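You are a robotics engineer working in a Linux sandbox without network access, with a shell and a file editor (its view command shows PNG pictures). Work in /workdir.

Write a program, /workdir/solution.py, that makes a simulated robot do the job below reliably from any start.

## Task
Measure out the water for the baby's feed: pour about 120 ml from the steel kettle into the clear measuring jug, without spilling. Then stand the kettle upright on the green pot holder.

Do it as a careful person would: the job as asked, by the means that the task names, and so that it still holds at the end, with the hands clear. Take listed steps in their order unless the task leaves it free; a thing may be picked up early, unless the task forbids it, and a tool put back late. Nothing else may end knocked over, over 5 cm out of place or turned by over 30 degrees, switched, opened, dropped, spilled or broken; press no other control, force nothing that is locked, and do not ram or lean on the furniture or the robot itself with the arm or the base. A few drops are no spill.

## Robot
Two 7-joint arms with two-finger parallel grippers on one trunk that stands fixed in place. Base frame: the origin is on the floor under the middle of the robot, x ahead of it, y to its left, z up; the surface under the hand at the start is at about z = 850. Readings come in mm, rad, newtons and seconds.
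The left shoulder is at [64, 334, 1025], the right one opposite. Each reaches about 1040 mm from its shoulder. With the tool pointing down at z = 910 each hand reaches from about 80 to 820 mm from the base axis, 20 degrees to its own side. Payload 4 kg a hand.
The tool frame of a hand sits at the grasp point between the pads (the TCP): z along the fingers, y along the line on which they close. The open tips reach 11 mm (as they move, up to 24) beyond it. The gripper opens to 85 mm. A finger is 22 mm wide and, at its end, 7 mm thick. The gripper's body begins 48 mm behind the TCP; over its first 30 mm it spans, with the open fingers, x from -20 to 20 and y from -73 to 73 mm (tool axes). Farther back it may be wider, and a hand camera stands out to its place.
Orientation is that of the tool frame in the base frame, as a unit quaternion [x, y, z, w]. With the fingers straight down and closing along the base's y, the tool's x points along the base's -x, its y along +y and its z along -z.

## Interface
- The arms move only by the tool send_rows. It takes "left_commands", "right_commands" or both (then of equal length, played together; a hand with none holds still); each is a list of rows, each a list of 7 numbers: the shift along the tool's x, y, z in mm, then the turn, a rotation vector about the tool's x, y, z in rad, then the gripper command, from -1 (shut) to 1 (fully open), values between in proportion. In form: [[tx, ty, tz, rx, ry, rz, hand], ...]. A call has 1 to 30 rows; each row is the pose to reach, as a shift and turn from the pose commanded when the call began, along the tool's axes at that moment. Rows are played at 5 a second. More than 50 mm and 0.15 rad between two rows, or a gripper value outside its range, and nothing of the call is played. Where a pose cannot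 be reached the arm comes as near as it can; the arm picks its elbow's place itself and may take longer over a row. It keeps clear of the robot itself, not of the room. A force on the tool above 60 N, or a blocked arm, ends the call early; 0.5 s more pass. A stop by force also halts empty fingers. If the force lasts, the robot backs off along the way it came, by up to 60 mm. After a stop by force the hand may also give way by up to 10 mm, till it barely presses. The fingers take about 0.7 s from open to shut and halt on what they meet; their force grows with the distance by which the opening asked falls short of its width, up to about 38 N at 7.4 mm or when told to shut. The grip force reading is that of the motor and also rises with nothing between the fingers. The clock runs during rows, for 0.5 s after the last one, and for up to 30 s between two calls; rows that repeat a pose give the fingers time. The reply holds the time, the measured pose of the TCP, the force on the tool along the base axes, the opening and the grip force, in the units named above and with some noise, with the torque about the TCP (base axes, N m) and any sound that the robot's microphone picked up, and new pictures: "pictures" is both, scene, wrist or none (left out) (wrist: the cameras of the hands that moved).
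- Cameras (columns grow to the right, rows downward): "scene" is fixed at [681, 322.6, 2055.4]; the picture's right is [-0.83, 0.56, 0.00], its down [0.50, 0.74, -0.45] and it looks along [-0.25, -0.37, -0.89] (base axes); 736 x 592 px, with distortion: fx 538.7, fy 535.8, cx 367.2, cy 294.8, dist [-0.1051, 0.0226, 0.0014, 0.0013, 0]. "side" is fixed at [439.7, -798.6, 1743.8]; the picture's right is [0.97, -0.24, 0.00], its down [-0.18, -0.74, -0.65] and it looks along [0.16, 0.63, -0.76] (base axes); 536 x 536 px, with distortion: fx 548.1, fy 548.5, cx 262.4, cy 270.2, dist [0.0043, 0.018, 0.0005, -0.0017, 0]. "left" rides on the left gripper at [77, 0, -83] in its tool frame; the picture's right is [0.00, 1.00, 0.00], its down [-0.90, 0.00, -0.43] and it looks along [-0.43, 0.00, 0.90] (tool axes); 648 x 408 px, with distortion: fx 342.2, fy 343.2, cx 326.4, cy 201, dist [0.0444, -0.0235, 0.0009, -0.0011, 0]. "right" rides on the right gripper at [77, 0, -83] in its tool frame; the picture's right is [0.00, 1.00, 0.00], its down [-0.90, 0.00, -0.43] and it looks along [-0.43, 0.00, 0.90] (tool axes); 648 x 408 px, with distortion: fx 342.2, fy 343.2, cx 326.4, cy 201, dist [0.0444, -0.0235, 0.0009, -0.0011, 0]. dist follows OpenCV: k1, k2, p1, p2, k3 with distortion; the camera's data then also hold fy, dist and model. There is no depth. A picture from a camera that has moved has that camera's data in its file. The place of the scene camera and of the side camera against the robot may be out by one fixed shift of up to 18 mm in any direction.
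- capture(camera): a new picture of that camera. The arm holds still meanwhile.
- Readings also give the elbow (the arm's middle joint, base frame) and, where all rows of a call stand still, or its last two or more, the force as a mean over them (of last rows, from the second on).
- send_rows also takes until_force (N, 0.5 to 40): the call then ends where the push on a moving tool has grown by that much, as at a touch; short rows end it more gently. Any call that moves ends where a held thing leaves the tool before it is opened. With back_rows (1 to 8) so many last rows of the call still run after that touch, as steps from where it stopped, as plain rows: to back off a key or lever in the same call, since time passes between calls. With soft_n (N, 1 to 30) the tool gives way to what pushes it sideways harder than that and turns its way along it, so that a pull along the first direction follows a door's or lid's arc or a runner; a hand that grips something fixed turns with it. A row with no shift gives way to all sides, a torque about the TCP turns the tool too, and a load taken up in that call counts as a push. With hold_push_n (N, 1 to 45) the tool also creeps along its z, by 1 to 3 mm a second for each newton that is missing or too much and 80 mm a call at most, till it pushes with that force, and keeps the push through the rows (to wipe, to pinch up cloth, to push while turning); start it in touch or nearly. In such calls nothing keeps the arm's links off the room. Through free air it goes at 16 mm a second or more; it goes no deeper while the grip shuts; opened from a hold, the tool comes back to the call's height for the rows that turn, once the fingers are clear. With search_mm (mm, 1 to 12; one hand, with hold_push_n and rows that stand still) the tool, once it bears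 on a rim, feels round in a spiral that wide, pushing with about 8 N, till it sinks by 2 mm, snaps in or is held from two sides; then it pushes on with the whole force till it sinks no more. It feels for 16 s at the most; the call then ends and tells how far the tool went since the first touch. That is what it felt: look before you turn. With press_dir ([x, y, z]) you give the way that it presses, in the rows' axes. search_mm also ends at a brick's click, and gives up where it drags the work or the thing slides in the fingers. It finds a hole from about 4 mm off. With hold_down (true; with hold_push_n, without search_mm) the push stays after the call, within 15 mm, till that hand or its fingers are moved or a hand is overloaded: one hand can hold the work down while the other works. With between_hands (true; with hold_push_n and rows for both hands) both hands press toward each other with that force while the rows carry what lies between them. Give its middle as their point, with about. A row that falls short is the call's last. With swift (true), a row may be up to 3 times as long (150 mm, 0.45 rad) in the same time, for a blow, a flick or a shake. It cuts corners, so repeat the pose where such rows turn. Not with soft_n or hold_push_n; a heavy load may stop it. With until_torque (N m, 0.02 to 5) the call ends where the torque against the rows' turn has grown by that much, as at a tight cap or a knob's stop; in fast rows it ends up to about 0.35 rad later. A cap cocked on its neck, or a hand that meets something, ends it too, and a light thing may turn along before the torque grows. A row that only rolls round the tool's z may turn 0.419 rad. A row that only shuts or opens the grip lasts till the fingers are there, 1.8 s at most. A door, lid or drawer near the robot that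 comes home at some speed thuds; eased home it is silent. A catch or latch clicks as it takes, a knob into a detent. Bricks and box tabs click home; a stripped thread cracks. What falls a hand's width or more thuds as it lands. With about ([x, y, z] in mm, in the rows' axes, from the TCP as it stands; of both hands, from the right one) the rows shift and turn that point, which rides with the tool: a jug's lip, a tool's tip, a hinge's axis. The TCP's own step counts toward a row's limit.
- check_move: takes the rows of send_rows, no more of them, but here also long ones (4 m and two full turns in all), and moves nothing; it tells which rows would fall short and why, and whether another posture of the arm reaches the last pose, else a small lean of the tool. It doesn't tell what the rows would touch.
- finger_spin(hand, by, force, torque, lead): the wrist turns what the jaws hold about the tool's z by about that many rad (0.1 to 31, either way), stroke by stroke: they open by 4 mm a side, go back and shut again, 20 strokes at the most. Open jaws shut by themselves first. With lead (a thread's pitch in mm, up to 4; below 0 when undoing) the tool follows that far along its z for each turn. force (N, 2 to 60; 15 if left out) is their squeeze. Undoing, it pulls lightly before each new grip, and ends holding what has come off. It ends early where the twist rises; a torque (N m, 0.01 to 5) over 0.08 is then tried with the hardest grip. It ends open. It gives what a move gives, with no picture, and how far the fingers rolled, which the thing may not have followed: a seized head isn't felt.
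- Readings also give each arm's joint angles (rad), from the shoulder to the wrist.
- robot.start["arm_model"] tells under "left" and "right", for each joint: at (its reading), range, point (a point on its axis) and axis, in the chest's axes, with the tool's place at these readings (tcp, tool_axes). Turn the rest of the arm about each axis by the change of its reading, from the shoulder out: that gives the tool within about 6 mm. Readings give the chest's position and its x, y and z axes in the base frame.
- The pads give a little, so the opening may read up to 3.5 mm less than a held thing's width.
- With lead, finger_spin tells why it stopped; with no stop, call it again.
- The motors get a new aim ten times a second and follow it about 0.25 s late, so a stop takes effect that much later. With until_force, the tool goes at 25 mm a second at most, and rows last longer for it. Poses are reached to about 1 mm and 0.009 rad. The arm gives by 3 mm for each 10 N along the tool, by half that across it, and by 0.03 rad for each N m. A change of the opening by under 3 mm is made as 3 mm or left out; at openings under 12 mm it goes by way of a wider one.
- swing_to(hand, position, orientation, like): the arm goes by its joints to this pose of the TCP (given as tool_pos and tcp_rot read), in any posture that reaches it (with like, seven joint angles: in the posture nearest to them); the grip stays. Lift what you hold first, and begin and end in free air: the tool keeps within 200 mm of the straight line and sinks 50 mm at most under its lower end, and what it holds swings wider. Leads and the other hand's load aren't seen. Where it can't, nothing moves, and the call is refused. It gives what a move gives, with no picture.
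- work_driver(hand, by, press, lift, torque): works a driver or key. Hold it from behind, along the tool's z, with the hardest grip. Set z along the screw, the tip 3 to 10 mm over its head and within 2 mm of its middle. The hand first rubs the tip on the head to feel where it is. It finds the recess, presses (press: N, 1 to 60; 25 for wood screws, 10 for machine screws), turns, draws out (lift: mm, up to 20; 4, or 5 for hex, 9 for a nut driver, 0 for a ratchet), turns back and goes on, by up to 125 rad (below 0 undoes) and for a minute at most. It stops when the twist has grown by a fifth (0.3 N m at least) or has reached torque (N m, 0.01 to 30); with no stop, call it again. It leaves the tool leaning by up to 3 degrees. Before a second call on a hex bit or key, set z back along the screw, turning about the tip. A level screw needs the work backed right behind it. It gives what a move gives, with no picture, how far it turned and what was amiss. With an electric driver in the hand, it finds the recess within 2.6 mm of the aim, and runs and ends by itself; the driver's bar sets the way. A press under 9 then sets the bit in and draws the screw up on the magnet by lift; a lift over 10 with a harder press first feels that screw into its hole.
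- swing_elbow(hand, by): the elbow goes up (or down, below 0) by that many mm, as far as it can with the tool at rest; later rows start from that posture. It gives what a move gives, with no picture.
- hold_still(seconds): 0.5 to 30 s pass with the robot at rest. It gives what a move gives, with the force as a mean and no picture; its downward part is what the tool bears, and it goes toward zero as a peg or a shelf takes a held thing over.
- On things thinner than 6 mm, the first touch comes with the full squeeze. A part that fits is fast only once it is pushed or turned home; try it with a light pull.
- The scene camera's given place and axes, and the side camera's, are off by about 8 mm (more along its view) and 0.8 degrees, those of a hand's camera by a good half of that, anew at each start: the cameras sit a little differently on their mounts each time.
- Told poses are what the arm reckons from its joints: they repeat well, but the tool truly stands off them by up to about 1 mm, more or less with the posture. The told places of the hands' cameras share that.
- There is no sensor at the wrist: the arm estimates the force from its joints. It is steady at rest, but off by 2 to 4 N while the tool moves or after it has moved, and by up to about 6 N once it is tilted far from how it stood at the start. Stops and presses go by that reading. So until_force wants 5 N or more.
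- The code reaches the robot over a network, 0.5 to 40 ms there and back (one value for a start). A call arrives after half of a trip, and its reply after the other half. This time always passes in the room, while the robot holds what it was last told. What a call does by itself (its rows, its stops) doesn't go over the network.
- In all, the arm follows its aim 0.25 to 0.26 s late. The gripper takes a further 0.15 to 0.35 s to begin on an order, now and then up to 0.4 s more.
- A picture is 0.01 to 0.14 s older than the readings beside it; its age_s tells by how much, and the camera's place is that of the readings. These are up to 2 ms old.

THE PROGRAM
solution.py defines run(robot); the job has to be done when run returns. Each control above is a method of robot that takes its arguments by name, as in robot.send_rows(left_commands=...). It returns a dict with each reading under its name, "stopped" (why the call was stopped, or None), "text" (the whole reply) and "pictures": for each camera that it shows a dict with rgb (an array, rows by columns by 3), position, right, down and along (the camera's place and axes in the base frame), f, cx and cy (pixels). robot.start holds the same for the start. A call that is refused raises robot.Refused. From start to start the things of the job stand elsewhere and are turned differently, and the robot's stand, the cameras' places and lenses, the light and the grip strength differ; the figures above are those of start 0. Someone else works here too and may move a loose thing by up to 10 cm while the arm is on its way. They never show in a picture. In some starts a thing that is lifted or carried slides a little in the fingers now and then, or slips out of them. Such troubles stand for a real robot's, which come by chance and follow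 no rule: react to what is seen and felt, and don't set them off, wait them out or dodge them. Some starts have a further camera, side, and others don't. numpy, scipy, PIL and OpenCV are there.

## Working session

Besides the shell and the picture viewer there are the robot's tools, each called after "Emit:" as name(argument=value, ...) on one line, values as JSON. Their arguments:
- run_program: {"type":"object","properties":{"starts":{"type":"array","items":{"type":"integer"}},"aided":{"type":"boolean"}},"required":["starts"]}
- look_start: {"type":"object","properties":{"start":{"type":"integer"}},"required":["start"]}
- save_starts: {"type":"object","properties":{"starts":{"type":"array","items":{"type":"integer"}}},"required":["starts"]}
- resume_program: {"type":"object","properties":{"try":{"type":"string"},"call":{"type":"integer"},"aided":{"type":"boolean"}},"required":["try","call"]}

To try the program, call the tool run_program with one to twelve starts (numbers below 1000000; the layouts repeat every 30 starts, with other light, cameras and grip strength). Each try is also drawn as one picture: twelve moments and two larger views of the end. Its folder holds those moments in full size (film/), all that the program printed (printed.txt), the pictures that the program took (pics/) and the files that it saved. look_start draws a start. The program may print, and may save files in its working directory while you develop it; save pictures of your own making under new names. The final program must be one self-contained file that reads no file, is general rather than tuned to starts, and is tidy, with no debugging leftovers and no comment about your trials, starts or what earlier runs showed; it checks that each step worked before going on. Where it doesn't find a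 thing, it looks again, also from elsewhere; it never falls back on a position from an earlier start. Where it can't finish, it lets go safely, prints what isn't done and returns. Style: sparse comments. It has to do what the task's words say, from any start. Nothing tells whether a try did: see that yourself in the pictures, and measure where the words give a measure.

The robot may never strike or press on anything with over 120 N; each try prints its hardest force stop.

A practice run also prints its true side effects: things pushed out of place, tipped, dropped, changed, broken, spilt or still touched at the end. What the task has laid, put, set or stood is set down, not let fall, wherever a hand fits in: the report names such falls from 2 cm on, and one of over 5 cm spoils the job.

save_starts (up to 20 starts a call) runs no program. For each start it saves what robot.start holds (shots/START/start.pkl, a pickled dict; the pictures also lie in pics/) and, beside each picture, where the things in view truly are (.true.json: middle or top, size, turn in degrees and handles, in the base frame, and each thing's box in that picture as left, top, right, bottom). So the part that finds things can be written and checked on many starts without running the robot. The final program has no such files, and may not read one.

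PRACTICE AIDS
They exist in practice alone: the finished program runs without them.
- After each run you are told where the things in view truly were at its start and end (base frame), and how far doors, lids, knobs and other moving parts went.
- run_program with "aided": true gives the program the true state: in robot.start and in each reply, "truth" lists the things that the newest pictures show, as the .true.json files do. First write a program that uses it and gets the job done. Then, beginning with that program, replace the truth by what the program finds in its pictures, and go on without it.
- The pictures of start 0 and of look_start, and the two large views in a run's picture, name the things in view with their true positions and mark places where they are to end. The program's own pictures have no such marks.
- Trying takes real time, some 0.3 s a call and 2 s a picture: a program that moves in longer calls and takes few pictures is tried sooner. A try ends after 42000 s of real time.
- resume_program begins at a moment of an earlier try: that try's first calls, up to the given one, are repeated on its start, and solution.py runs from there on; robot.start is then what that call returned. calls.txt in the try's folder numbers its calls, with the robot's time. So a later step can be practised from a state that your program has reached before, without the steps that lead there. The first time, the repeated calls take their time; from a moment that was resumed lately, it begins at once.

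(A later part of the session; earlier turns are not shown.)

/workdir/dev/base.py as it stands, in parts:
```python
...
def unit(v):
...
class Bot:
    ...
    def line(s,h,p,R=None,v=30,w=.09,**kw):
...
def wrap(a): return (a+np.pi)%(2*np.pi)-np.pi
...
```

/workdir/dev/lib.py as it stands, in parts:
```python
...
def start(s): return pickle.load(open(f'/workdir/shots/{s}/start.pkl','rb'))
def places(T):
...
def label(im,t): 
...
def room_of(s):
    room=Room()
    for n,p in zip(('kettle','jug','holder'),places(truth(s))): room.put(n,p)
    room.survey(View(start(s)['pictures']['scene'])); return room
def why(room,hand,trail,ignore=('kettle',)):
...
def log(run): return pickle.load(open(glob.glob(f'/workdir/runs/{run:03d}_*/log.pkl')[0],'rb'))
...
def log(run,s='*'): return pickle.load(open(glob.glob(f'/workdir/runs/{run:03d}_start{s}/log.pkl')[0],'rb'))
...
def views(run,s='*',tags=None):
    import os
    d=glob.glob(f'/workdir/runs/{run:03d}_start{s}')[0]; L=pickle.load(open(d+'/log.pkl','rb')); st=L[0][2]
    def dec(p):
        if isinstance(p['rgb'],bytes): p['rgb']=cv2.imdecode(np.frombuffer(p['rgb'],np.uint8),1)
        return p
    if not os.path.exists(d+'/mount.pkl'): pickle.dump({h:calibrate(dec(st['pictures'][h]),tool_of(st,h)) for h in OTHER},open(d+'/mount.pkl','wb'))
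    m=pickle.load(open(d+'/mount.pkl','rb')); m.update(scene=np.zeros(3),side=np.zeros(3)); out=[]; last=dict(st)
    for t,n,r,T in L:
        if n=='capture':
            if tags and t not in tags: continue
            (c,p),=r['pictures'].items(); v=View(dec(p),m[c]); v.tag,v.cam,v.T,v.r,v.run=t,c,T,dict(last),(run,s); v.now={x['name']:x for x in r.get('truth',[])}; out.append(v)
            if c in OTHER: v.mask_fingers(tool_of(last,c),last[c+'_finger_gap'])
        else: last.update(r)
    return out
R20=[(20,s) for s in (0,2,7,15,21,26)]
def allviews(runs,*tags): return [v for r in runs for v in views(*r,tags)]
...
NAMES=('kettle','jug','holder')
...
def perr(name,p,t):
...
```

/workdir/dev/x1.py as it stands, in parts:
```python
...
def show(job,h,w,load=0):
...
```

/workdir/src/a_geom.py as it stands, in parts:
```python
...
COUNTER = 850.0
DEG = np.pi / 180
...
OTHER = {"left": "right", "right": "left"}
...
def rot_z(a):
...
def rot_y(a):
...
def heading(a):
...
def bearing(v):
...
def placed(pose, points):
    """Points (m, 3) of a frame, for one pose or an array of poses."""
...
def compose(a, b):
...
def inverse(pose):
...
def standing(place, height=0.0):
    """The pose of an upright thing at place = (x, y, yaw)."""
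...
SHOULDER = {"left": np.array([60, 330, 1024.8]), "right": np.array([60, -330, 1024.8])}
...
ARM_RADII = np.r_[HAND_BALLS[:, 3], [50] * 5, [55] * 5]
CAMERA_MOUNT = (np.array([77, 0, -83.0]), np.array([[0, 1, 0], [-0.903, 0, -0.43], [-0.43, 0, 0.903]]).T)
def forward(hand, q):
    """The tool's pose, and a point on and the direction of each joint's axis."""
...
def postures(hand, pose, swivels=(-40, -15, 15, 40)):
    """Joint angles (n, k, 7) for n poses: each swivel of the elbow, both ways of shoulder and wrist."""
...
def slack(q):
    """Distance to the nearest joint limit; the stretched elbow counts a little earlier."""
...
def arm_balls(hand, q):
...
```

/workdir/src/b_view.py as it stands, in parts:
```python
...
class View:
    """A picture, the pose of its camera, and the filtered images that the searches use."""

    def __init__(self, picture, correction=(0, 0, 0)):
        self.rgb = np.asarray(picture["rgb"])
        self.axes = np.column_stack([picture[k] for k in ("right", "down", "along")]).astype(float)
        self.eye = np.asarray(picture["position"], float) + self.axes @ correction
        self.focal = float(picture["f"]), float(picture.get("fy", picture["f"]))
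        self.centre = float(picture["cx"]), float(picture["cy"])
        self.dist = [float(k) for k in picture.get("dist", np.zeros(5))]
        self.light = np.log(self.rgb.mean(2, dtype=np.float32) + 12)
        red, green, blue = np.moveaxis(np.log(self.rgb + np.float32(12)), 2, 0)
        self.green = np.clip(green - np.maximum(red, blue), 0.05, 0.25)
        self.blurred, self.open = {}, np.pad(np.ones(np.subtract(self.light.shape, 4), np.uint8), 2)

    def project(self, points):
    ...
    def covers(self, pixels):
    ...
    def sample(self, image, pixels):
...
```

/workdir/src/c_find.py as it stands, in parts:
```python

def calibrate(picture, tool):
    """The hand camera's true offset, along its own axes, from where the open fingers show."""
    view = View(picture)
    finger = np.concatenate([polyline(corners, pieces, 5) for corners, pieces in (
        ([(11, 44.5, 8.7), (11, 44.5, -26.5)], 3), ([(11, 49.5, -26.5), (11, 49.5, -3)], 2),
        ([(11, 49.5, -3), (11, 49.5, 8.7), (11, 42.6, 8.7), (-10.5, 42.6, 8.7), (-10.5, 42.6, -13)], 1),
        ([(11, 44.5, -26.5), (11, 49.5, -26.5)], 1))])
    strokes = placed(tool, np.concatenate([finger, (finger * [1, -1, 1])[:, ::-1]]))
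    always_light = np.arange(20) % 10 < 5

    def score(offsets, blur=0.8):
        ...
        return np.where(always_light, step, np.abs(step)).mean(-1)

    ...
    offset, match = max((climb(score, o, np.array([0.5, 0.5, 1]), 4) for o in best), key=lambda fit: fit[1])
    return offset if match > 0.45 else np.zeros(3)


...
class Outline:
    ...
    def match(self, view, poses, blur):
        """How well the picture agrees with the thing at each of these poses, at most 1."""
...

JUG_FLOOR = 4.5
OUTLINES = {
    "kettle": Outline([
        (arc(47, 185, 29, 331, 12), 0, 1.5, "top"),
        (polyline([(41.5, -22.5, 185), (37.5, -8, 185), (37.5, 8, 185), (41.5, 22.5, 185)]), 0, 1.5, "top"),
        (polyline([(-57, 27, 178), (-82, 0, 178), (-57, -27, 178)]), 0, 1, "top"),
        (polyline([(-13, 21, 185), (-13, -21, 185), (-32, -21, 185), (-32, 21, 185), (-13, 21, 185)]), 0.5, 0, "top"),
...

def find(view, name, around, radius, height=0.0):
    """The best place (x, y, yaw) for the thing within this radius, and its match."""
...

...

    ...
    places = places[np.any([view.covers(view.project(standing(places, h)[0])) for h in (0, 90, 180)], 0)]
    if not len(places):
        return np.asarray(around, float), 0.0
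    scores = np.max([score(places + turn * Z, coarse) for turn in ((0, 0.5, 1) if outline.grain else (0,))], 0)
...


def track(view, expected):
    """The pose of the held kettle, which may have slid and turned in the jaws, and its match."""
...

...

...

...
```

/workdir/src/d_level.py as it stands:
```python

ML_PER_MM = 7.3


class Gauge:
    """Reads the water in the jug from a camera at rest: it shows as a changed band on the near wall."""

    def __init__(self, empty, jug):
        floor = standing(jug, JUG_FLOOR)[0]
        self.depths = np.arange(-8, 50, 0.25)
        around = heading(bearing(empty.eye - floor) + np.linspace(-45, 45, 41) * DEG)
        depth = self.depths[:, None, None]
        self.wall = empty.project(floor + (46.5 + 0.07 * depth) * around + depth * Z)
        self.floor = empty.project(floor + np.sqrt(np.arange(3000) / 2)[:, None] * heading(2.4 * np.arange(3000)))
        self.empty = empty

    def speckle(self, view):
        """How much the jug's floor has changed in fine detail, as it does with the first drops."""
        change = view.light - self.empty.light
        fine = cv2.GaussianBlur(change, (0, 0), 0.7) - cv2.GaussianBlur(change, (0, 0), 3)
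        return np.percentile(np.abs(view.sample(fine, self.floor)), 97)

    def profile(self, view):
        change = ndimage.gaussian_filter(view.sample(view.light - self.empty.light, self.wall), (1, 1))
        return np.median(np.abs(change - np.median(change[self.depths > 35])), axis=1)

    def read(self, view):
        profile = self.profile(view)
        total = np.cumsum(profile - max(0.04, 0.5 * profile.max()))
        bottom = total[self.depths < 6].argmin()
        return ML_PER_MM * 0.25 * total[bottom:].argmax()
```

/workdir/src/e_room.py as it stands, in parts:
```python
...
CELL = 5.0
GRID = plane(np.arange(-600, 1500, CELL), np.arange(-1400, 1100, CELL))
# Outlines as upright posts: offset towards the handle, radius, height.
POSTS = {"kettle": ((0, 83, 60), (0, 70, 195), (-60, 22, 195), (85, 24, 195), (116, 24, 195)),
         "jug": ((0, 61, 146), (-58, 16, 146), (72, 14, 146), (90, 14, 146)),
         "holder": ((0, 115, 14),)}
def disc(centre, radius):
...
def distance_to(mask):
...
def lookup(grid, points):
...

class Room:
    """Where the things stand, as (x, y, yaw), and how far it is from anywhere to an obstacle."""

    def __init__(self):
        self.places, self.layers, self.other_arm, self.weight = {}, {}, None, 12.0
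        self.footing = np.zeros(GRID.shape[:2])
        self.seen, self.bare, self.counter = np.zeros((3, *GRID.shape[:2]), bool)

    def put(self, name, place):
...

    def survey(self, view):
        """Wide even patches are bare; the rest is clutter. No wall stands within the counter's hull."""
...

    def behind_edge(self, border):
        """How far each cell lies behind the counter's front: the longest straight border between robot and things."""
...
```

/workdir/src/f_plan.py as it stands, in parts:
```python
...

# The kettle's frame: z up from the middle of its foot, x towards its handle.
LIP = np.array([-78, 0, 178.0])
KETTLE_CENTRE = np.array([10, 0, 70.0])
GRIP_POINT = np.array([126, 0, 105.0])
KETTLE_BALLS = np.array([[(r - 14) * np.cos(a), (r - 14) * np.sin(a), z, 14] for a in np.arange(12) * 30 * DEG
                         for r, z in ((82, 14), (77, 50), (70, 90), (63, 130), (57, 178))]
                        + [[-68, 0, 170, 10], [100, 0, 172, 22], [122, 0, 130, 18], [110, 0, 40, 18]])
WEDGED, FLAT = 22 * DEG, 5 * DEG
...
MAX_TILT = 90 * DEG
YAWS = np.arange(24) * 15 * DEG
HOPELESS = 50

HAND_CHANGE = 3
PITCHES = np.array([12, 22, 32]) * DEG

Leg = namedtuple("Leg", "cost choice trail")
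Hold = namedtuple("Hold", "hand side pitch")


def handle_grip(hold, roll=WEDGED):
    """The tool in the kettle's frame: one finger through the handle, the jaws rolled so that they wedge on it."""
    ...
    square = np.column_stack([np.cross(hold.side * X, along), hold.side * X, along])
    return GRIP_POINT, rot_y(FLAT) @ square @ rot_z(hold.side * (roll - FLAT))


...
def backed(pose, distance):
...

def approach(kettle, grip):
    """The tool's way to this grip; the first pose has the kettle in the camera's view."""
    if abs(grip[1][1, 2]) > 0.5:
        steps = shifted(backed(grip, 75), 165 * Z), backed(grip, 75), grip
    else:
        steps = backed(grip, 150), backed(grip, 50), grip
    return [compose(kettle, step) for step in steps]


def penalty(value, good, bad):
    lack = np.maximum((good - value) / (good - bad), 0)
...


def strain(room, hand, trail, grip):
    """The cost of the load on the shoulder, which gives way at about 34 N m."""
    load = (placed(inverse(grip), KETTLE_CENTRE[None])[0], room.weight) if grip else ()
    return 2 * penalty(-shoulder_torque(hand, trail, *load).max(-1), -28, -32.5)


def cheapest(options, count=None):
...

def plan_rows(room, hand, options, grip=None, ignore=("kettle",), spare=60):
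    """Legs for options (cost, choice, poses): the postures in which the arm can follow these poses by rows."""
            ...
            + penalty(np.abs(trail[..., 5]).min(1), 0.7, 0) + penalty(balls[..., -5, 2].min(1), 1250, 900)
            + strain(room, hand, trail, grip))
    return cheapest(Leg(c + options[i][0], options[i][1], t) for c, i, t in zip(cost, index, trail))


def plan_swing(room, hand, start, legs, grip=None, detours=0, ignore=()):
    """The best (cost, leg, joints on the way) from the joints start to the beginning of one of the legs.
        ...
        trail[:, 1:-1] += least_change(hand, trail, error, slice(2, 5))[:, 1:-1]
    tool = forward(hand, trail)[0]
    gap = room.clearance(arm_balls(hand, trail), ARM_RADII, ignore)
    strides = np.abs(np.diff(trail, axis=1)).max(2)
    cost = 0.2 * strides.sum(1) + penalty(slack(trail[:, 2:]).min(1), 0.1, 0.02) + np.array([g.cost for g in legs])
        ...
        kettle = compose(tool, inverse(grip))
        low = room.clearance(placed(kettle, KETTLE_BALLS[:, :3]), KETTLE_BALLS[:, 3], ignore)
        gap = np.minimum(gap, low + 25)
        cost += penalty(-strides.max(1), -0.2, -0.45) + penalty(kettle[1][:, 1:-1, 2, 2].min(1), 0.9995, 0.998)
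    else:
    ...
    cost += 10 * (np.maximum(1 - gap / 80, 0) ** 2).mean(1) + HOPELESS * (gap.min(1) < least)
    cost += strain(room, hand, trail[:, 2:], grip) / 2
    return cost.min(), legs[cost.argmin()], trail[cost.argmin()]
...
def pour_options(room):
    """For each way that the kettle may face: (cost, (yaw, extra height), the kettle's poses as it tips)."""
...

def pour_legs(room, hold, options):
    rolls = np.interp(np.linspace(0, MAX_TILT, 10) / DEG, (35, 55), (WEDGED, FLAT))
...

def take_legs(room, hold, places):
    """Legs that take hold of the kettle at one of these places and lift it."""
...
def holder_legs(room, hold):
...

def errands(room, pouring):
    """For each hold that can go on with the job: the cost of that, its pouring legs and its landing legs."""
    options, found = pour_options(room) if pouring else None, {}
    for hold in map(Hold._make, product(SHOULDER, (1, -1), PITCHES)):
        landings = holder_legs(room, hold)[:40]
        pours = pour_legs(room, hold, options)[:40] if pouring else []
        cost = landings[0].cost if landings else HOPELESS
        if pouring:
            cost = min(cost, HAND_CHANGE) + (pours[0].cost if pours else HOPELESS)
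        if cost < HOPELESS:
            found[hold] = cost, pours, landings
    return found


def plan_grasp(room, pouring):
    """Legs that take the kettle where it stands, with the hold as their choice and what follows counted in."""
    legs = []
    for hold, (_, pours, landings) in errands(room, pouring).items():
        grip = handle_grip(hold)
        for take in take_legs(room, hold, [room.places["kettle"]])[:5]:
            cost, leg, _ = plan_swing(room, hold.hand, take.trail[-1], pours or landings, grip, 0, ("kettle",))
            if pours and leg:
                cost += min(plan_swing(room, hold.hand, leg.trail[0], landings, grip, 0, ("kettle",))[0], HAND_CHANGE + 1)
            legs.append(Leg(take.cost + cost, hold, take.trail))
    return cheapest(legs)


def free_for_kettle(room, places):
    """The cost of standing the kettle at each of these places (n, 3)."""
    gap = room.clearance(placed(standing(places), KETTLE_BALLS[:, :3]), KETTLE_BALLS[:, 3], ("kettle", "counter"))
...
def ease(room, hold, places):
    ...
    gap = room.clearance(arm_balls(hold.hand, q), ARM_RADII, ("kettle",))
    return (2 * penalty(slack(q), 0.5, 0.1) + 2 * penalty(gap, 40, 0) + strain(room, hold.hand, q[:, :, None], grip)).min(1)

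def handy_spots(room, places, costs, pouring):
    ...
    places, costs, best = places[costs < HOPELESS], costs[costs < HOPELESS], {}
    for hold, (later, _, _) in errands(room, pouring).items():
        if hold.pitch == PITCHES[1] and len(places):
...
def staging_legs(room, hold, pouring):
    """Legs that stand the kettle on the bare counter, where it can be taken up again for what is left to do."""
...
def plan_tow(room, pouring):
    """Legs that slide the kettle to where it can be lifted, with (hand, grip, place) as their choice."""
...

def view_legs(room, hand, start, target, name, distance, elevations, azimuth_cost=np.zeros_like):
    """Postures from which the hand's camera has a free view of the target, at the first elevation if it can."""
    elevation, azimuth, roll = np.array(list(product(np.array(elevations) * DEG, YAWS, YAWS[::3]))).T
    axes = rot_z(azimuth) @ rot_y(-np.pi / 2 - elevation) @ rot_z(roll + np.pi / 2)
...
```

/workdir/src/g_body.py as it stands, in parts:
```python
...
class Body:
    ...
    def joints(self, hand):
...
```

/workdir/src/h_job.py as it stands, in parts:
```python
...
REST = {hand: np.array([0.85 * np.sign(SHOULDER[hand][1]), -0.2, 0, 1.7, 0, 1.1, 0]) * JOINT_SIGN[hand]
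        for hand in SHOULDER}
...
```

```bash
cd /workdir; export OMP_NUM_THREADS=1; cp -r src /tmp/src_old; python - <<'E'
import pickle
for s in range(0,30,3):
    st=pickle.load(open(f'/workdir/shots/{s}/start.pkl','rb')); P=st['pictures']
    print(s,[(c,P[c]['rgb'].shape[:2],P[c]['f'],P[c]['cx'],P[c]['cy']) for c in ('left','right')],'side' in P)
E
cat > /tmp/a.py <<'E'
exec(open('/workdir/dev/lib.py').read())
rng=np.random.default_rng(0)
for v in allviews(R20,'end','above','touch'):
    t=places(v.T)[2]; p,m=find(v,'holder',t,140); o=''
    if v.tag=='end':
        k=places(v.T)[0]; q,n=find(v,'kettle',k,140,12); o='kettle %s %.2f'%(perr('kettle',q,k),n)
    print(v.run,v.tag,v.cam,perr('holder',p,t),'%.2f'%m,o)
B={n:[] for n in NAMES}
for v in allviews(R20,'holder','jug','kettle','watch'):
    c=v.eye+v.axes[:,2]*(v.eye[2]-900)/-v.axes[2,2]; c[2]=0
    for n,t in zip(NAMES,places(v.T)):
        p,m=find(v,n,c,250)
        if np.linalg.norm((p-t)[:2])>30: B[n].append(round(float(m),2))
        elif v.tag in(n,'watch'): print(v.tag,n,'%.2f'%m,end='; ')
print({n:sorted(b)[-8:] for n,b in B.items()})
E
python /tmp/a.py
```

```text
0 [('left', (408, 648), 342.2, 326.4, 201.0), ('right', (408, 648), 342.2, 326.4, 201.0)] True
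3 [('left', (408, 648), 342.2, 326.4, 201.0), ('right', (408, 648), 342.2, 326.4, 201.0)] True
6 [('left', (408, 648), 342.2, 326.4, 201.0), ('right', (408, 648), 342.2, 326.4, 201.0)] True
9 [('left', (408, 648), 342.2, 326.4, 201.0), ('right', (408, 648), 342.2, 326.4, 201.0)] True
12 [('left', (408, 648), 342.2, 326.4, 201.0), ('right', (408, 648), 342.2, 326.4, 201.0)] True
15 [('left', (408, 648), 342.2, 326.4, 201.0), ('right', (408, 648), 342.2, 326.4, 201.0)] True
18 [('left', (408, 648), 342.2, 326.4, 201.0), ('right', (408, 648), 342.2, 326.4, 201.0)] True
21 [('left', (408, 648), 342.2, 326.4, 201.0), ('right', (408, 648), 342.2, 326.4, 201.0)] True
24 [('left', (408, 648), 342.2, 326.4, 201.0), ('right', (408, 648), 342.2, 326.4, 201.0)] True
27 [('left', (408, 648), 342.2, 326.4, 201.0), ('right', (408, 648), 342.2, 326.4, 201.0)] True
(20, 0) above left [1.2 7.8 0.7] 0.90 
(20, 0) above scene [-4.1 17.7 -0.8] 0.45 
(20, 0) touch left [1.2 7.6 1.4] 0.55 
(20, 0) end left [0.6 8.8 2. ] 0.51 kettle [5.5 0.9 7.1] 0.54
(20, 2) above scene [-8.5 16.3 -0.6] 0.83 
(20, 2) touch scene [-8.5 16.3 -0.6] 0.84 
(20, 2) above right [-2.3 -9.  -1.6] 0.82 
(20, 2) above scene [-9.6 10.9  0. ] 0.54 
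(20, 2) touch right [-3.5 -9.3 -0.2] 0.42 
(20, 2) end right [-3.8 -9.3 -1. ] 0.43 kettle [  0.4  -0.1 -16.4] 0.29
(20, 7) above scene [-22.2   7.6   1.6] 0.52 
(20, 7) touch scene [-26.8   6.1  -0.3] 0.94 
(20, 7) above scene [-19.8   1.2   0.1] 0.64 
(20, 7) above scene [-20.4   1.2  -0.2] 0.65 
(20, 7) touch scene [-23.6   5.6  -4.2] 0.37 
(20, 7) end scene [-24.1   3.5  -2.5] 0.42 kettle [-25.3   5.8   1.7] 0.68
(20, 15) above left [ 0.   1.2 -1.2] 0.89 
(20, 15) above scene [  3.5 -24.5  -2.5] 0.51 
(20, 15) touch left [-1.4  0.   0.1] 0.39 
(20, 15) end left [ 0.   2.7 -1.3] 0.31 kettle [ -2.6  -8.3 -23.6] 0.35
(20, 21) above right [-0.6 -7.2  0.6] 0.89 
(20, 21) above scene [-22.2  31.5   0.1] 0.65 
(20, 21) touch right [-1.4 -7.6  1.7] 0.44 
(20, 21) end right [-0.8 -7.6  0.1] 0.40 kettle [ 1.3 -5.  -0.3] 0.46
holder holder 0.88; jug jug 0.83; kettle kettle 0.88; watch jug 0.48; holder holder 0.74; jug jug 0.81; kettle kettle 0.83; watch jug 0.57; holder holder 0.70; jug jug 0.66; kettle kettle 0.74; watch jug 0.85; holder holder 0.83; jug jug 0.66; kettle kettle 0.74; watch jug 0.80; holder holder 0.71; jug jug 0.83; kettle kettle 0.87; watch jug 0.58; holder holder 0.83; jug jug 0.68; kettle kettle 0.65; {'kettle': [0.16, 0.16, 0.17, 0.17, 0.17, 0.18, 0.18, 0.23], 'jug': [0.21, 0.22, 0.22, 0.23, 0.23, 0.23, 0.29, 0.33], 'holder': [0.01, 0.02, 0.03, 0.03, 0.06, 0.09, 0.12, 0.36]}
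```

```bash
cd /workdir; export OMP_NUM_THREADS=1; python - <<'E'
def sub(f,*pairs):
    s=open(f).read()
    for a,b in pairs:
        assert s.count(a)==1,(f,a,s.count(a)); s=s.replace(a,b)
    open(f,'w').write(s)
def cut(f,a,b,new):
    s=open(f).read(); i=s.index(a); j=s.index(b,i) if b else len(s); open(f,'w').write(s[:i]+new+s[j:])

cut('src/b_view.py','    def __init__(self, picture','        self.focal','''    def __init__(self, picture, correction=np.zeros(6)):
        self.picture, self.rgb = picture, np.asarray(picture["rgb"])
        axes = np.column_stack([picture[k] for k in ("right", "down", "along")]).astype(float)
        self.eye = np.asarray(picture["position"], float) + axes @ correction[:3]
        self.axes = axes @ Rotation.from_rotvec(correction[3:]).as_matrix()
''')
sub('src/c_find.py',
('''def calibrate(picture, tool):
    """The hand camera's true offset, along its own axes, from where the open fingers show."""''','''def hand_correction(picture, tool):
    """A hand camera's true offset, along its own axes, from where the open fingers show."""'''),
('''    return offset if match > 0.45 else np.zeros(3)
''','''    return np.r_[offset * (match > 0.45), 0, 0, 0]


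def fixed_correction(view, sightings):
    """A fixed camera's true offset and turn, from rays (in its axes) to points that a hand's camera has placed."""
    rows, wanted = [np.diag([1 / 10] * 3 + [1 / 0.01] * 3)], [np.zeros(6)]
    for ray, point in sightings:
        point = (point - view.eye) @ view.axes
        across = (np.eye(3) - np.outer(ray, ray)) / 2.5
        rows.append(across @ np.hstack([np.eye(3), np.cross(np.eye(3), point).T]))
        wanted.append(across @ point)
    return np.linalg.lstsq(np.vstack(rows), np.concatenate(wanted), rcond=None)[0]
'''),
('''def find(view, name, around, radius, height=0.0):''','''def find(view, name, around, radius, height=0.0, allowed=None):'''),
('''    if not len(places):
''','''    if allowed:
        places = places[allowed(places)]
    if not len(places):
'''),
('''JUG_FLOOR = 4.5
''','''JUG_FLOOR = 4.5
GOOD_MATCH = {"kettle": 0.38, "jug": 0.4, "holder": 0.3}
MIDDLE = {"kettle": 150, "jug": 80, "holder": 8}
'''))
cut('src/c_find.py','def track(',None,'''def track(views, expected):
    """The pose of the held kettle, which may have slid and turned in the jaws, and its best match in a view."""
    spread, random = np.r_[5, 9, 11, np.array([6, 7, 7]) * DEG], np.random.default_rng(0)
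    pixels = [np.linalg.norm(view.eye - placed(expected, KETTLE_CENTRE[None])[0]) / view.focal[0] for view in views]

    def poses(changes):
        turn = Rotation.from_rotvec(changes[:, 3:] * spread[3:]).as_matrix()
        return compose(expected, (GRIP_POINT + changes[:, :3] * spread[:3] - turn @ GRIP_POINT, turn))

    def matches(changes, blur):
        return np.array([OUTLINES["kettle"].match(view, poses(changes), round(max(blur / pixel, 1), 1))
                         for view, pixel in zip(views, pixels)])

    def score(changes, blur):
        return matches(changes, blur).sum(0) - 0.004 * (changes ** 2).sum(1)

    fits = []
    for width in (0.3, 0.7, 1.1, 1.4):
        changes = random.normal(0, width, (2500, 6))
        for blur in (4, 3, 3, 2.5, 2, 2, 1.5, 1.5, 1, 1, 1, 1):
            best = changes[np.argsort(-score(changes, blur))[:30]]
            changes = np.concatenate([best, random.multivariate_normal(best[:10].mean(0), 1.3 * np.cov(best.T), 500)])
        fits.append(best[0])
    change = fits[score(np.array(fits), 1).argmax()][None]
    return tuple(part[0] for part in poses(change)), matches(change, 1).max()
''')
open('src/d_level.py','w').write('''

ML_PER_MM = 7.3


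class Gauge:
    """Reads the water in the jug from a camera at rest: what is added shows as a band on the near wall."""

    def __init__(self, before, jug, ml):
        floor = standing(jug, JUG_FLOOR)[0]
        self.before, self.pose, self.ml = before, standing(jug[None]), ml
        self.depths = np.arange(-12, 50, 0.25)
        depth = self.depths[:, None, None] + ml / ML_PER_MM
        around = heading(bearing(before.eye - floor) + np.linspace(-45, 45, 41) * DEG)
        self.wall = before.project(floor + (46.5 + 0.07 * depth) * around + depth * Z)
        self.floor = before.project(floor + np.sqrt(np.arange(3000) / 2)[:, None] * heading(2.4 * np.arange(3000)))

    def jug_in_place(self, view):
        then, now = (OUTLINES["jug"].match(v, self.pose, 1.2)[0] for v in (self.before, view))
        return now > 0.3 * then

    def speckle(self, view):
        """How much the jug's floor has changed in fine detail, as it does with the first drops."""
        change = view.light - self.before.light
        fine = cv2.GaussianBlur(change, (0, 0), 0.7) - cv2.GaussianBlur(change, (0, 0), 3)
        return np.percentile(np.abs(view.sample(fine, self.floor)), 97)

    def read(self, view):
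        change = ndimage.gaussian_filter1d(np.median(view.sample(view.light - self.before.light, self.wall), 1), 1.5)
        change -= np.median(change[self.depths > 32])
        peak = np.abs(change * (np.abs(self.depths + 1) < 5)).argmax()
        change *= np.sign(change[peak])
        if change[peak] < 0.09:
            return self.ml
        dry = peak + (change[peak:] < 0.03).argmax()
        slope, index = np.gradient(change), np.arange(len(change))
        top = np.where((index > max(peak, dry - 12)) & (index <= dry + 2), slope, 1).argmin()
        return self.ml + ML_PER_MM * (self.depths[top] - self.depths[slope[:peak].argmax()])
''')

cut('src/e_room.py','    def __init__(self):','    def put','''    def __init__(self):
        self.places, self.layers = {}, {}
        self.footing, self.off_counter = np.zeros((2, *GRID.shape[:2]))

''')
cut('src/e_room.py','    def survey',None,'''    def may_stand(self, name, places):
        """Which of these places are on the counter and not taken by something else."""
        free = [np.linalg.norm((places - p)[:, :2], axis=1) > 110 for n, p in self.places.items() if n != name]
        return np.all([lookup(self.off_counter, places) < 200, *free], 0)

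    def survey(self, views):
        """Wide even patches are bare; the rest is clutter. No wall stands within the counter's hull."""
        anchors = list(self.places.values()) or [550 * X]
        around = np.any([disc(p, 200) & ~disc(p, 140) for p in anchors], 0)
        seen, bare, counter = np.zeros((3, *GRID.shape[:2]), bool)
        inside = disc(SHOULDER["left"], 600) | disc(SHOULDER["right"], 600)
        for view in views:
            pixels = view.project(GRID)
            colour = np.log(cv2.medianBlur(view.sample(view.rgb, pixels), 5) + np.float32(12))
            even = cv2.morphologyEx(colour, cv2.MORPH_GRADIENT, np.ones((3, 3))).max(2) < 0.16
            patches, count = ndimage.label(ndimage.binary_opening(even & view.covers(pixels), iterations=2))
            counter |= patches == 1 + np.bincount(patches[around], minlength=count + 2)[1:].argmax()
            bare |= counter | (patches > 0) & (np.bincount(patches.ravel())[patches] > 2500)
            seen |= view.covers(pixels)
            for name, place in self.places.items():
                for (offset, radius, top), share in product(POSTS[name], (0, 0.5, 1)):
                    point = standing(place, top * share)[0] + offset * heading(place[2])
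                    stretch = (view.eye[2] - COUNTER) / (view.eye[2] - point[2])
                    bare |= disc(view.eye + (point - view.eye) * stretch, radius * stretch + 25)
                    inside |= disc(point, radius + 15)
        self.off_counter = distance_to(counter)
        cells = np.argwhere(inside | counter)[:, ::-1]
        hull = cv2.fillConvexPoly(np.zeros(inside.shape, np.uint8), cv2.convexHull(cells.astype(np.int32)), 1)
        amid, behind = distance_to(self.off_counter > 160) > 175, GRID[..., 0] < 220
        robot = behind & (np.abs(GRID[..., 1]) < 470)
        clutter = ndimage.binary_opening(~bare & ~robot & (amid | ~seen | behind), iterations=3)
        taken = np.any([disc(p, 70) for p in anchors], 0)
        top = ndimage.binary_fill_holes(distance_to(distance_to(counter | taken) > 60) > 60)
        self.footing = np.minimum(distance_to(~top), behind_edge(~even & (self.off_counter < 20), anchors))
        remote = ~np.any([disc(p, 450) for p in [*anchors, 200 * X]], 0)
        self.layers["room"] = [(distance_to((hull == 0) | disc(-20 * X, 140)), 2000),
                               (distance_to(clutter), 100), (distance_to(clutter & remote), 200)]

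    def clearance(self, centres, radii, ignore=()):
        """The smallest gap between these balls (..., m, 3) and the room."""
        height = centres[..., 2] - COUNTER
        gap = height + 500 * ("counter" in ignore)
        for name, layers in self.layers.items():
            for distance, top in layers if name not in ignore else ():
                gap = np.minimum(gap, np.hypot(lookup(distance, centres), np.maximum(height - top, 0)))
        return (gap - radii).min(-1)
''')
sub('src/e_room.py',('''class Room:''','''def behind_edge(border, places):
    """How far each cell lies behind the counter's front: the longest straight border between robot and things."""
    lines = []
    for normal in heading(np.arange(-90, 90, 0.5) * DEG):
        nearest = min(place @ normal for place in places)
        votes = np.histogram(GRID[border] @ normal, nearest + np.arange(-350, -20, CELL))[0]
        votes = np.convolve(votes, [1, 1, 1], "same")
        lines.append((votes.max(), nearest - 350 + CELL * votes.argmax(), normal))
    _, offset, normal = max(lines, key=lambda line: line[0])
    return GRID @ normal - offset


class Room:'''),('"kettle": ((0, 83, 60)','"kettle": ((0, 85, 60)'))

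f='src/f_plan.py'
sub(f,
('''# The kettle's frame: z up from the middle of its foot, x towards its handle.
LIP = np.array([-78, 0, 178.0])
KETTLE_CENTRE = np.array([10, 0, 70.0])
''','''LIP = np.array([-78, 0, 178.0])
KETTLE_CENTRE = np.array([10, 0, 70.0])
KETTLE_WEIGHT = 12.0
'''),
('''HOPELESS = 50

HAND_CHANGE = 3
PITCHES = np.array([12, 22, 32]) * DEG
''','''PITCHES = np.array([12, 22, 32]) * DEG
HAND_CHANGE, HOPELESS = 3, 50
'''),
('''Hold = namedtuple("Hold", "hand side pitch")
''','''Hold = namedtuple("Hold", "hand side pitch roll slip", defaults=(WEDGED, (np.zeros(3), np.eye(3))))

# What a hand's camera has to show and should also show, as circles (radius, height), and from where.
Sight = namedtuple("Sight", "needed wanted distances elevations")
CLOSE_UP = {"kettle": Sight([(90, 10), (80, 185)], [], (470, 560), (65, 55, 75, 45)),
            "jug": Sight([(60, 0), (80, 145)], [], (430, 520), (60, 50, 70, 40)),
            "holder": Sight([(130, 10)], [], (400, 500), (65, 55, 45))}
POURING = Sight([(58, 0), (60, 145)], [(45, 250), (25, 305)], (330, 380, 440), (36, 30, 42, 48))
LANDING = Sight([(110, 10)], [(50, 230)], (520, 600), (50, 42, 58, 34))
'''),
('''def handle_grip(hold, roll=WEDGED):''','''def handle_grip(hold):'''),
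('''    return GRIP_POINT, rot_y(FLAT) @ square @ rot_z(hold.side * (roll - FLAT))''','''    return compose(hold.slip, (GRIP_POINT, rot_y(FLAT) @ square @ rot_z(hold.side * (hold.roll - FLAT))))'''),
('''def strain(room, hand, trail, grip):''','''def strain(hand, trail, grip):'''),
('room.weight','KETTLE_WEIGHT'),
('strain(room, hand, trail, grip))','strain(hand, trail, grip))'),
('strain(room, hand, trail[:, 2:], grip)','strain(hand, trail[:, 2:], grip)'),
('strain(room, hold.hand, q[:, :, None], grip)','strain(hold.hand, q[:, :, None], grip)'),
('def plan_swing(room, hand, start, legs, grip=None, detours=0, ignore=()):','def plan_swing(room, hand, start, legs, grip=None, detours=0, other=None):'),
('''    tool = forward(hand, trail)[0]
    gap = room.clearance(arm_balls(hand, trail), ARM_RADII, ignore)
''','''    tool, balls = forward(hand, trail)[0], arm_balls(hand, trail)
    ignore = ("kettle",) if grip or other and other.loaded else ()
    gap = np.minimum(room.clearance(balls, ARM_RADII, ignore), other.gap(balls, ARM_RADII) if other else np.inf)
'''),
('''        low = room.clearance(placed(kettle, KETTLE_BALLS[:, :3]), KETTLE_BALLS[:, 3], ignore)
        gap = np.minimum(gap, low + 25)
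''','''        balls, radii = placed(kettle, KETTLE_BALLS[:, :3]), KETTLE_BALLS[:, 3]
        gap = np.minimum(gap, room.clearance(balls, radii, ignore) + 25)
        gap = np.minimum(gap, other.gap(balls, radii) if other else np.inf)
'''),
('''def plan_rows(''','''class Sweep:
    """The space that an arm and its load take up at these joint angles (t, 7)."""

    def __init__(self, hand, trail, grip=None):
        balls, self.loaded = [arm_balls(hand, trail)], grip is not None
        if self.loaded:
            kettle = compose(forward(hand, trail)[0], inverse(grip))
            balls.append(placed(kettle, KETTLE_BALLS[::2, :3] * [0.5, 0.5, 0.7] + 25 * Z))
        self.tree = cKDTree(np.concatenate(balls, 1).reshape(-1, 3))

    def gap(self, centres, radii):
        return (self.tree.query(centres, distance_upper_bound=200)[0] - 55 - radii).min(-1)


class Lookouts:
    """The postures from which a hand's camera has this sight of a thing, at its first distance and elevation if it can."""

    def __init__(self, room, hand, name, sight):
        foot = standing(room.places[name])[0]
        circles = np.concatenate([r * heading(YAWS[::3]) + h * Z + foot for r, h in sight.needed + sight.wanted])
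        needed = 8 * len(sight.needed)
        distance, elevation, azimuth, roll, rise = np.array(list(product(
            sight.distances, np.array(sight.elevations) * DEG, YAWS, YAWS[::3], (0.5, 0.25) if sight.wanted else (0.5,)))).T
        eyes = foot + distance[:, None] * (rot_z(azimuth) @ rot_y(-elevation))[..., 0]
        rays = circles - eyes[:, None]
        dips = -np.arcsin(unit(rays)[..., 2])
        axes = rot_z(azimuth) @ rot_y(-np.pi / 2 - dips.max(1) + rise * np.ptp(dips, axis=1)) @ rot_z(roll + np.pi / 2)
        x, y, z = np.moveaxis(rays @ axes, -1, 0)
        hidden = (np.abs(x) > 0.88 * z) | (np.abs(y) > 0.55 * z) | (y > 0.12 * z) & (np.abs(x) > 0.33 * z)
        tools = compose((eyes, axes), inverse(CAMERA_MOUNT))
        lines = eyes[:, None] + np.linspace(0.1, 0.75, 8)[:, None] * (foot - eyes)[:, None]
        cost = (3 * penalty(room.clearance(lines, 0, (name, "counter")), 50, -10) + penalty(-tools[1][:, 2, 2], 0.3, 0.1)
                + 4 * np.abs(elevation - elevation[0]) + (distance - distance[0]) / 150
                + 8 * hidden[:, :needed].mean(1) + hidden[:, needed:].sum(1) / 6)
        q = postures(hand, tools, (0, 25))
        cost = cost[:, None] + penalty(slack(q), 0.4, 0.1)
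        index, q, cost = np.nonzero(cost < 8)[0], q[cost < 8], cost[cost < 8]
        balls = arm_balls(hand, q)
        cost += 3 * penalty(room.clearance(balls, ARM_RADII), 80, 30) + strain(hand, q[:, None], None) / 2
        ranked = np.argsort(cost)
        best = np.concatenate([ranked[azimuth[index[ranked]] == yaw][:20] for yaw in YAWS])
        best = best[cost[best] < HOPELESS]
        self.cost, self.joints, self.azimuth = cost[best], q[best], azimuth[index[best]]
        self.balls, self.lines = balls[best], lines[index[best]]

    def beside(self, other, front=None):
        """Those that keep clear of the other arm, as legs; front is the best side to look from."""
        cost = self.cost + 3 * penalty(other.gap(self.balls, ARM_RADII), 70, 25) + 3 * penalty(other.gap(self.lines, 0), 30, -20)
        if front is not None:
            cost = cost + penalty(np.cos(self.azimuth - front), 0.9, -0.6) * 3
        return cheapest(Leg(c, None, joints[None]) for c, joints in zip(cost, self.joints))


def plan_rows('''),
)
cut(f,'def approach(','def penalty','''def approach(kettle, grip):
    """The tool's way to this grip; the first pose has the kettle in the middle of the camera's view."""
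    camera = CAMERA_MOUNT[0] + 265 * CAMERA_MOUNT[1][:, 2]
    steps = (np.array([35, 0, 160]) - grip[1] @ camera, grip[1]), backed(grip, 75), grip
    return [compose(kettle, step) for step in steps]


''')
cut(f,'def pour_legs','def take_legs','''def pour_legs(room, hold, options, lookouts):
    """Legs that tip the kettle over the jug and leave the other hand a view of it."""
    grips = [handle_grip(hold._replace(roll=roll))
             for roll in np.interp(np.linspace(0, MAX_TILT, 10) / DEG, (35, 55), (hold.roll, FLAT))]
    legs = []
    for leg in plan_rows(room, hold.hand, [(cost, choice, [compose(p, g) for p, g in zip(poses, grips)])
                                           for cost, choice, poses in options], grips[0])[:30]:
        watch = lookouts.beside(Sweep(hold.hand, leg.trail[::3], grips[0]), leg.choice[0] + np.pi)
        legs.append(leg._replace(cost=leg.cost + (watch[0].cost / 2 if watch else HOPELESS)))
    return cheapest(legs)


''')
cut(f,'def errands','def free_for_kettle','''def errands(room, pouring):
    """Each hold that can go on with the job, with the cost of that, its pouring legs and its landing legs."""
    options = pour_options(room) if pouring else None
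    for hand in SHOULDER:
        lookouts = Lookouts(room, OTHER[hand], "jug", POURING) if pouring else None
        for hold in (Hold(hand, side, pitch) for side, pitch in product((1, -1), PITCHES)):
            landings = holder_legs(room, hold)[:40]
            pours = pour_legs(room, hold, options, lookouts) if pouring else []
            cost = landings[0].cost if landings else HOPELESS
            if pouring:
                cost = min(cost, HAND_CHANGE) + (pours[0].cost if pours else HOPELESS)
            if cost < HOPELESS:
                yield hold, cost, pours, landings


def plan_grasp(room, pouring):
    """Legs that take the kettle where it stands, with the hold as their choice and what follows counted in."""
    legs = []
    for hold, _, pours, landings in errands(room, pouring):
        grip = handle_grip(hold)
        for take in take_legs(room, hold, [room.places["kettle"]])[:5]:
            cost, leg, _ = plan_swing(room, hold.hand, take.trail[-1], pours or landings, grip)
            if pours and leg:
                cost += min(plan_swing(room, hold.hand, leg.trail[0], landings, grip)[0], HAND_CHANGE + 1)
            legs.append(Leg(take.cost + cost, hold, take.trail))
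    return cheapest(legs)


''')
sub(f,('for hold, (later, _, _) in errands(room, pouring).items():','for hold, later, _, _ in errands(room, pouring):'))
cut(f,'\n\ndef view_legs',None,'')
sub('dev/lib.py',("room.survey(View(start(s)['pictures']['scene'])); return room","room.survey([View(start(s)['pictures']['scene'])]); return room"),
("m=pickle.load(open(d+'/mount.pkl','rb')); m.update(scene=np.zeros(3),side=np.zeros(3))","m={h:np.r_[x,0,0,0][:6] for h,x in pickle.load(open(d+'/mount.pkl','rb')).items()}; m.update(scene=np.zeros(6),side=np.zeros(6))"),
("pickle.dump({h:calibrate(dec","pickle.dump({h:hand_correction(dec"))
E
cat > /tmp/pl.py <<'E'
exec(open('/workdir/dev/lib.py').read())
for s in range(int(sys.argv[1]),30,2) if len(sys.argv)==2 else map(int,sys.argv[1:]):
    room=room_of(s); t=time.time(); o='%2d K %s %d:'%(s,room.places['kettle'][:2].round(),room.places['kettle'][2]/DEG)
    o+=' look '+'/'.join('%.1f'%min([l.cost for h in OTHER for l in Lookouts(room,h,n,CLOSE_UP[n]).beside(Sweep(OTHER[h],REST[OTHER[h]][None]))]+[99]) for n in NAMES)
    def g(p):
        global o
        W=plan_grasp(room,p)
        if W: o+=' take %.1f %s%+d p%d;'%(W[0].cost,W[0].choice.hand,W[0].choice.side,round(W[0].choice.pitch/DEG))
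        return W
    W=g(True)
    if not W:
        T=plan_tow(room,True)
        if not T: print(o,'NO TOW'); continue
        h,grip,place=T[0].choice; o+=' TOW %.1f %s lean %d to %s %d;'%(T[0].cost,h,np.arcsin(grip[1][0,2])/DEG,np.round(place[:2]),place[2]/DEG)
        room.put('kettle',place); W=g(True)
        if not W: print(o,'NO TAKE'); continue
    hold=W[0].choice
    LO=Lookouts(room,OTHER[hold.hand],'jug',POURING); P=pour_legs(room,hold,pour_options(room),LO)[0]
    w=LO.beside(Sweep(hold.hand,P.trail,handle_grip(hold)),P.choice[0]+np.pi)
    if w:
        cam=compose(forward(OTHER[hold.hand],w[0].trail[0])[0],CAMERA_MOUNT); d=cam[0]-standing(room.places['jug'])[0]
        o+=' watch %.1f d%d e%d a%d'%(w[0].cost,np.linalg.norm(d),np.arcsin(unit(d)[2])/DEG,wrap(bearing(d)-P.choice[0]-np.pi)/DEG)
    else: o+=' NO WATCH'
    L=holder_legs(room,hold)
    if not L:
        S=staging_legs(room,hold,False)
        if not S: print(o,'NO STAGE'); continue
        o+=' STAGE %.1f %s %d;'%(S[0].cost,np.round(S[0].choice[:2]),S[0].choice[2]/DEG); room.put('kettle',S[0].choice)
        W=g(False)
        if not W: print(o,'NO TAKE'); continue
        hold=W[0].choice; L=holder_legs(room,hold)
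    w=Lookouts(room,OTHER[hold.hand],'holder',LANDING).beside(Sweep(hold.hand,L[0].trail,None))
    print(o,'land %.1f w %.1f'%(L[0].cost,w[0].cost if w else 99),'t %.0f'%(time.time()-t),flush=True)
E
python /tmp/pl.py 0 > /tmp/o0 2>&1 & python /tmp/pl.py 1 > /tmp/o1 2>&1; wait; cat /tmp/o0 /tmp/o1 | sort -n
```

```text
 0 K [ 722. -319.] -14: look 0.0/0.0/0.0 TOW 3.0 right lean 45 to [ 722. -319.] -54; take 3.6 right+1 p22; watch 1.3 d439 e36 a-74 land 0.7 w 0.0 t 7
 1 K [ 875. -273.] -102: look 0.0/0.0/0.0 take 6.3 right+1 p12; watch 0.7 d439 e36 a-14 STAGE 1.8 [600. 220.] 300; take 0.9 left+1 p12; land 0.0 w 99.0 t 5
 2 K [ 730. -326.] 67: look 0.0/0.0/0.0 take 6.5 right-1 p12; watch 1.7 d379 e36 a59 STAGE 1.2 [ 630. -140.] 180; take 1.9 left+1 p22; land 0.0 w 0.0 t 5
 3 K [ 850. -333.] -157: look 0.0/0.0/0.0 TOW 5.0 right lean -35 to [ 655. -257.] -177; take 6.0 left+1 p32; watch 3.1 d442 e48 a-91 land 0.0 w 0.0 t 9
 4 K [ 654. -280.] 74: look 0.0/0.0/0.0 take 4.1 right-1 p12; watch 1.2 d433 e37 a41 land 0.5 w 0.0 t 3
 5 K [ 785. -275.] 153: look 0.0/0.0/0.0 take 5.2 right-1 p22; watch 1.7 d367 e38 a72 land 1.4 w 0.0 t 3
 6 K [ 829. -161.] -23: look 0.0/0.0/0.0 TOW 4.1 right lean 45 to [ 720. -341.] 57; take 4.0 right-1 p12; watch 1.3 d431 e37 a57 land 0.9 w 0.0 t 9
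 7 K [1013. -334.] -143: look 0.0/0.0/0.0 TOW 5.6 right lean -65 to [ 812. -395.] -123; take 5.7 right+1 p12; watch 0.7 d439 e36 a-14 STAGE 2.1 [600. 190.] 300; take 1.2 left+1 p12; land 0.0 w 99.0 t 10
 8 K [ 897. -273.] -85: look 0.0/0.0/0.0 take 8.4 right+1 p12; watch 0.7 d425 e38 a-15 STAGE 3.4 [ 690. -200.] 210; take 2.7 left+1 p12; land 0.0 w 0.0 t 4
 9 K [ 735. -265.] -162: look 0.0/0.0/0.0 take 7.4 right+1 p22; watch 0.7 d441 e36 a-14 STAGE 2.5 [ 660. -140.] 225; take 2.0 left+1 p22; land 0.0 w 0.0 t 5
10 K [ 660. -149.] -86: look 0.0/0.0/0.0 take 8.0 right+1 p32; watch 0.7 d439 e36 a0 STAGE 2.4 [ 660. -170.] 225; take 2.8 left+1 p12; land 0.0 w 0.0 t 5
11 K [ 795. -200.] 63: look 0.0/0.0/0.0 TOW 3.9 right lean 45 to [ 659. -165.] 83; take 4.1 left-1 p12; watch 0.7 d443 e36 a-2 land 0.0 w 0.0 t 9
12 K [ 795. -336.] -19: look 0.0/0.0/0.0 TOW 2.6 right lean 45 to [ 731. -309.] -58; take 2.9 right+1 p22; watch 0.9 d439 e36 a-59 land 0.4 w 0.0 t 7
13 K [ 731. -269.] -130: look 0.0/0.0/0.0 take 6.6 right+1 p22; watch 1.6 d439 e36 a-74 land 2.9 w 0.0 t 2
14 K [ 674. -410.] -52: look 0.0/0.0/0.0 take 6.7 right+1 p22; watch 2.0 d440 e42 a-44 land 1.2 w 0.1 t 3
15 K [ 548. -956.] -173: look 0.0/0.0/0.0 take 3.4 right+1 p12; watch 0.7 d448 e35 a-13 land 0.0 w 0.0 t 3
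16 K [ 460. -899.] -121: look 0.0/0.0/0.0 take 2.8 right+1 p12; watch 0.7 d439 e36 a-14 land 0.0 w 0.0 t 3
17 K [ 939. -244.] -118: look 0.0/0.0/0.0 NO TOW
18 K [ 742. -261.] -121: look 0.0/0.0/0.0 take 5.9 right+1 p12; watch 0.7 d439 e36 a-14 STAGE 4.1 [ 690. -200.] 210; take 3.0 left+1 p12; land 0.0 w 99.0 t 4
19 K [ 587. -852.] 52: look 0.0/0.0/0.0 take 3.5 right-1 p22; watch 1.5 d439 e36 a-59 land 0.0 w 0.0 t 2
20 K [ 726. -309.] 180: look 0.0/0.0/0.0 TOW 3.9 right lean -35 to [ 726. -309.] 160; take 5.2 right-1 p22; watch 2.0 d379 e36 a74 land 0.7 w 0.0 t 9
21 K [ 709. -330.] -7: look 0.0/0.0/0.0 TOW 3.2 right lean 45 to [ 604. -148.] 32; take 3.1 left-1 p22; watch 0.9 d439 e36 a44 land 0.0 w 0.0 t 8
22 K [ 644. -212.] 116: look 0.0/0.0/0.0 NO TOW
23 K [ 742. -225.] 170: look 0.0/0.0/0.0 take 6.7 right-1 p22; watch 1.6 d430 e37 a72 STAGE 1.2 [ 630. -170.] 180; take 1.8 left+1 p22; land 0.0 w 0.0 t 5
24 K [ 771. -310.] -119: look 0.0/0.0/0.0 take 3.4 right+1 p22; watch 1.3 d437 e36 a-76 land 0.5 w 0.0 t 3
25 K [ 966. -169.] -121: look 0.0/0.0/0.0 NO TOW
26 K [ 606. -283.] -155: look 0.0/0.0/0.0 take 5.5 right+1 p22; watch 0.7 d439 e36 a-14 land 1.4 w 0.0 t 3
27 K [ 805. -317.] 175: look 0.0/0.0/0.0 TOW 3.4 right lean -35 to [ 805. -317.] 215; take 4.8 right+1 p22; watch 0.9 d439 e36 a-44 land 1.3 w 0.0 t 8
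28 K [ 718. -369.] 180: look 0.0/0.0/0.0 TOW 3.0 right lean -35 to [ 620. -183.] 180; take 4.5 left+1 p22; watch 2.5 d442 e48 a-60 land 0.0 w 0.0 t 10
29 K [ 855. -316.] -105: look 0.0/0.0/0.0 take 6.5 right+1 p12; watch 0.7 d439 e36 a-15 STAGE 6.0 [ 660. -260.] 195; take 3.9 left+1 p12; land 0.0 w 0.2 t 4
```

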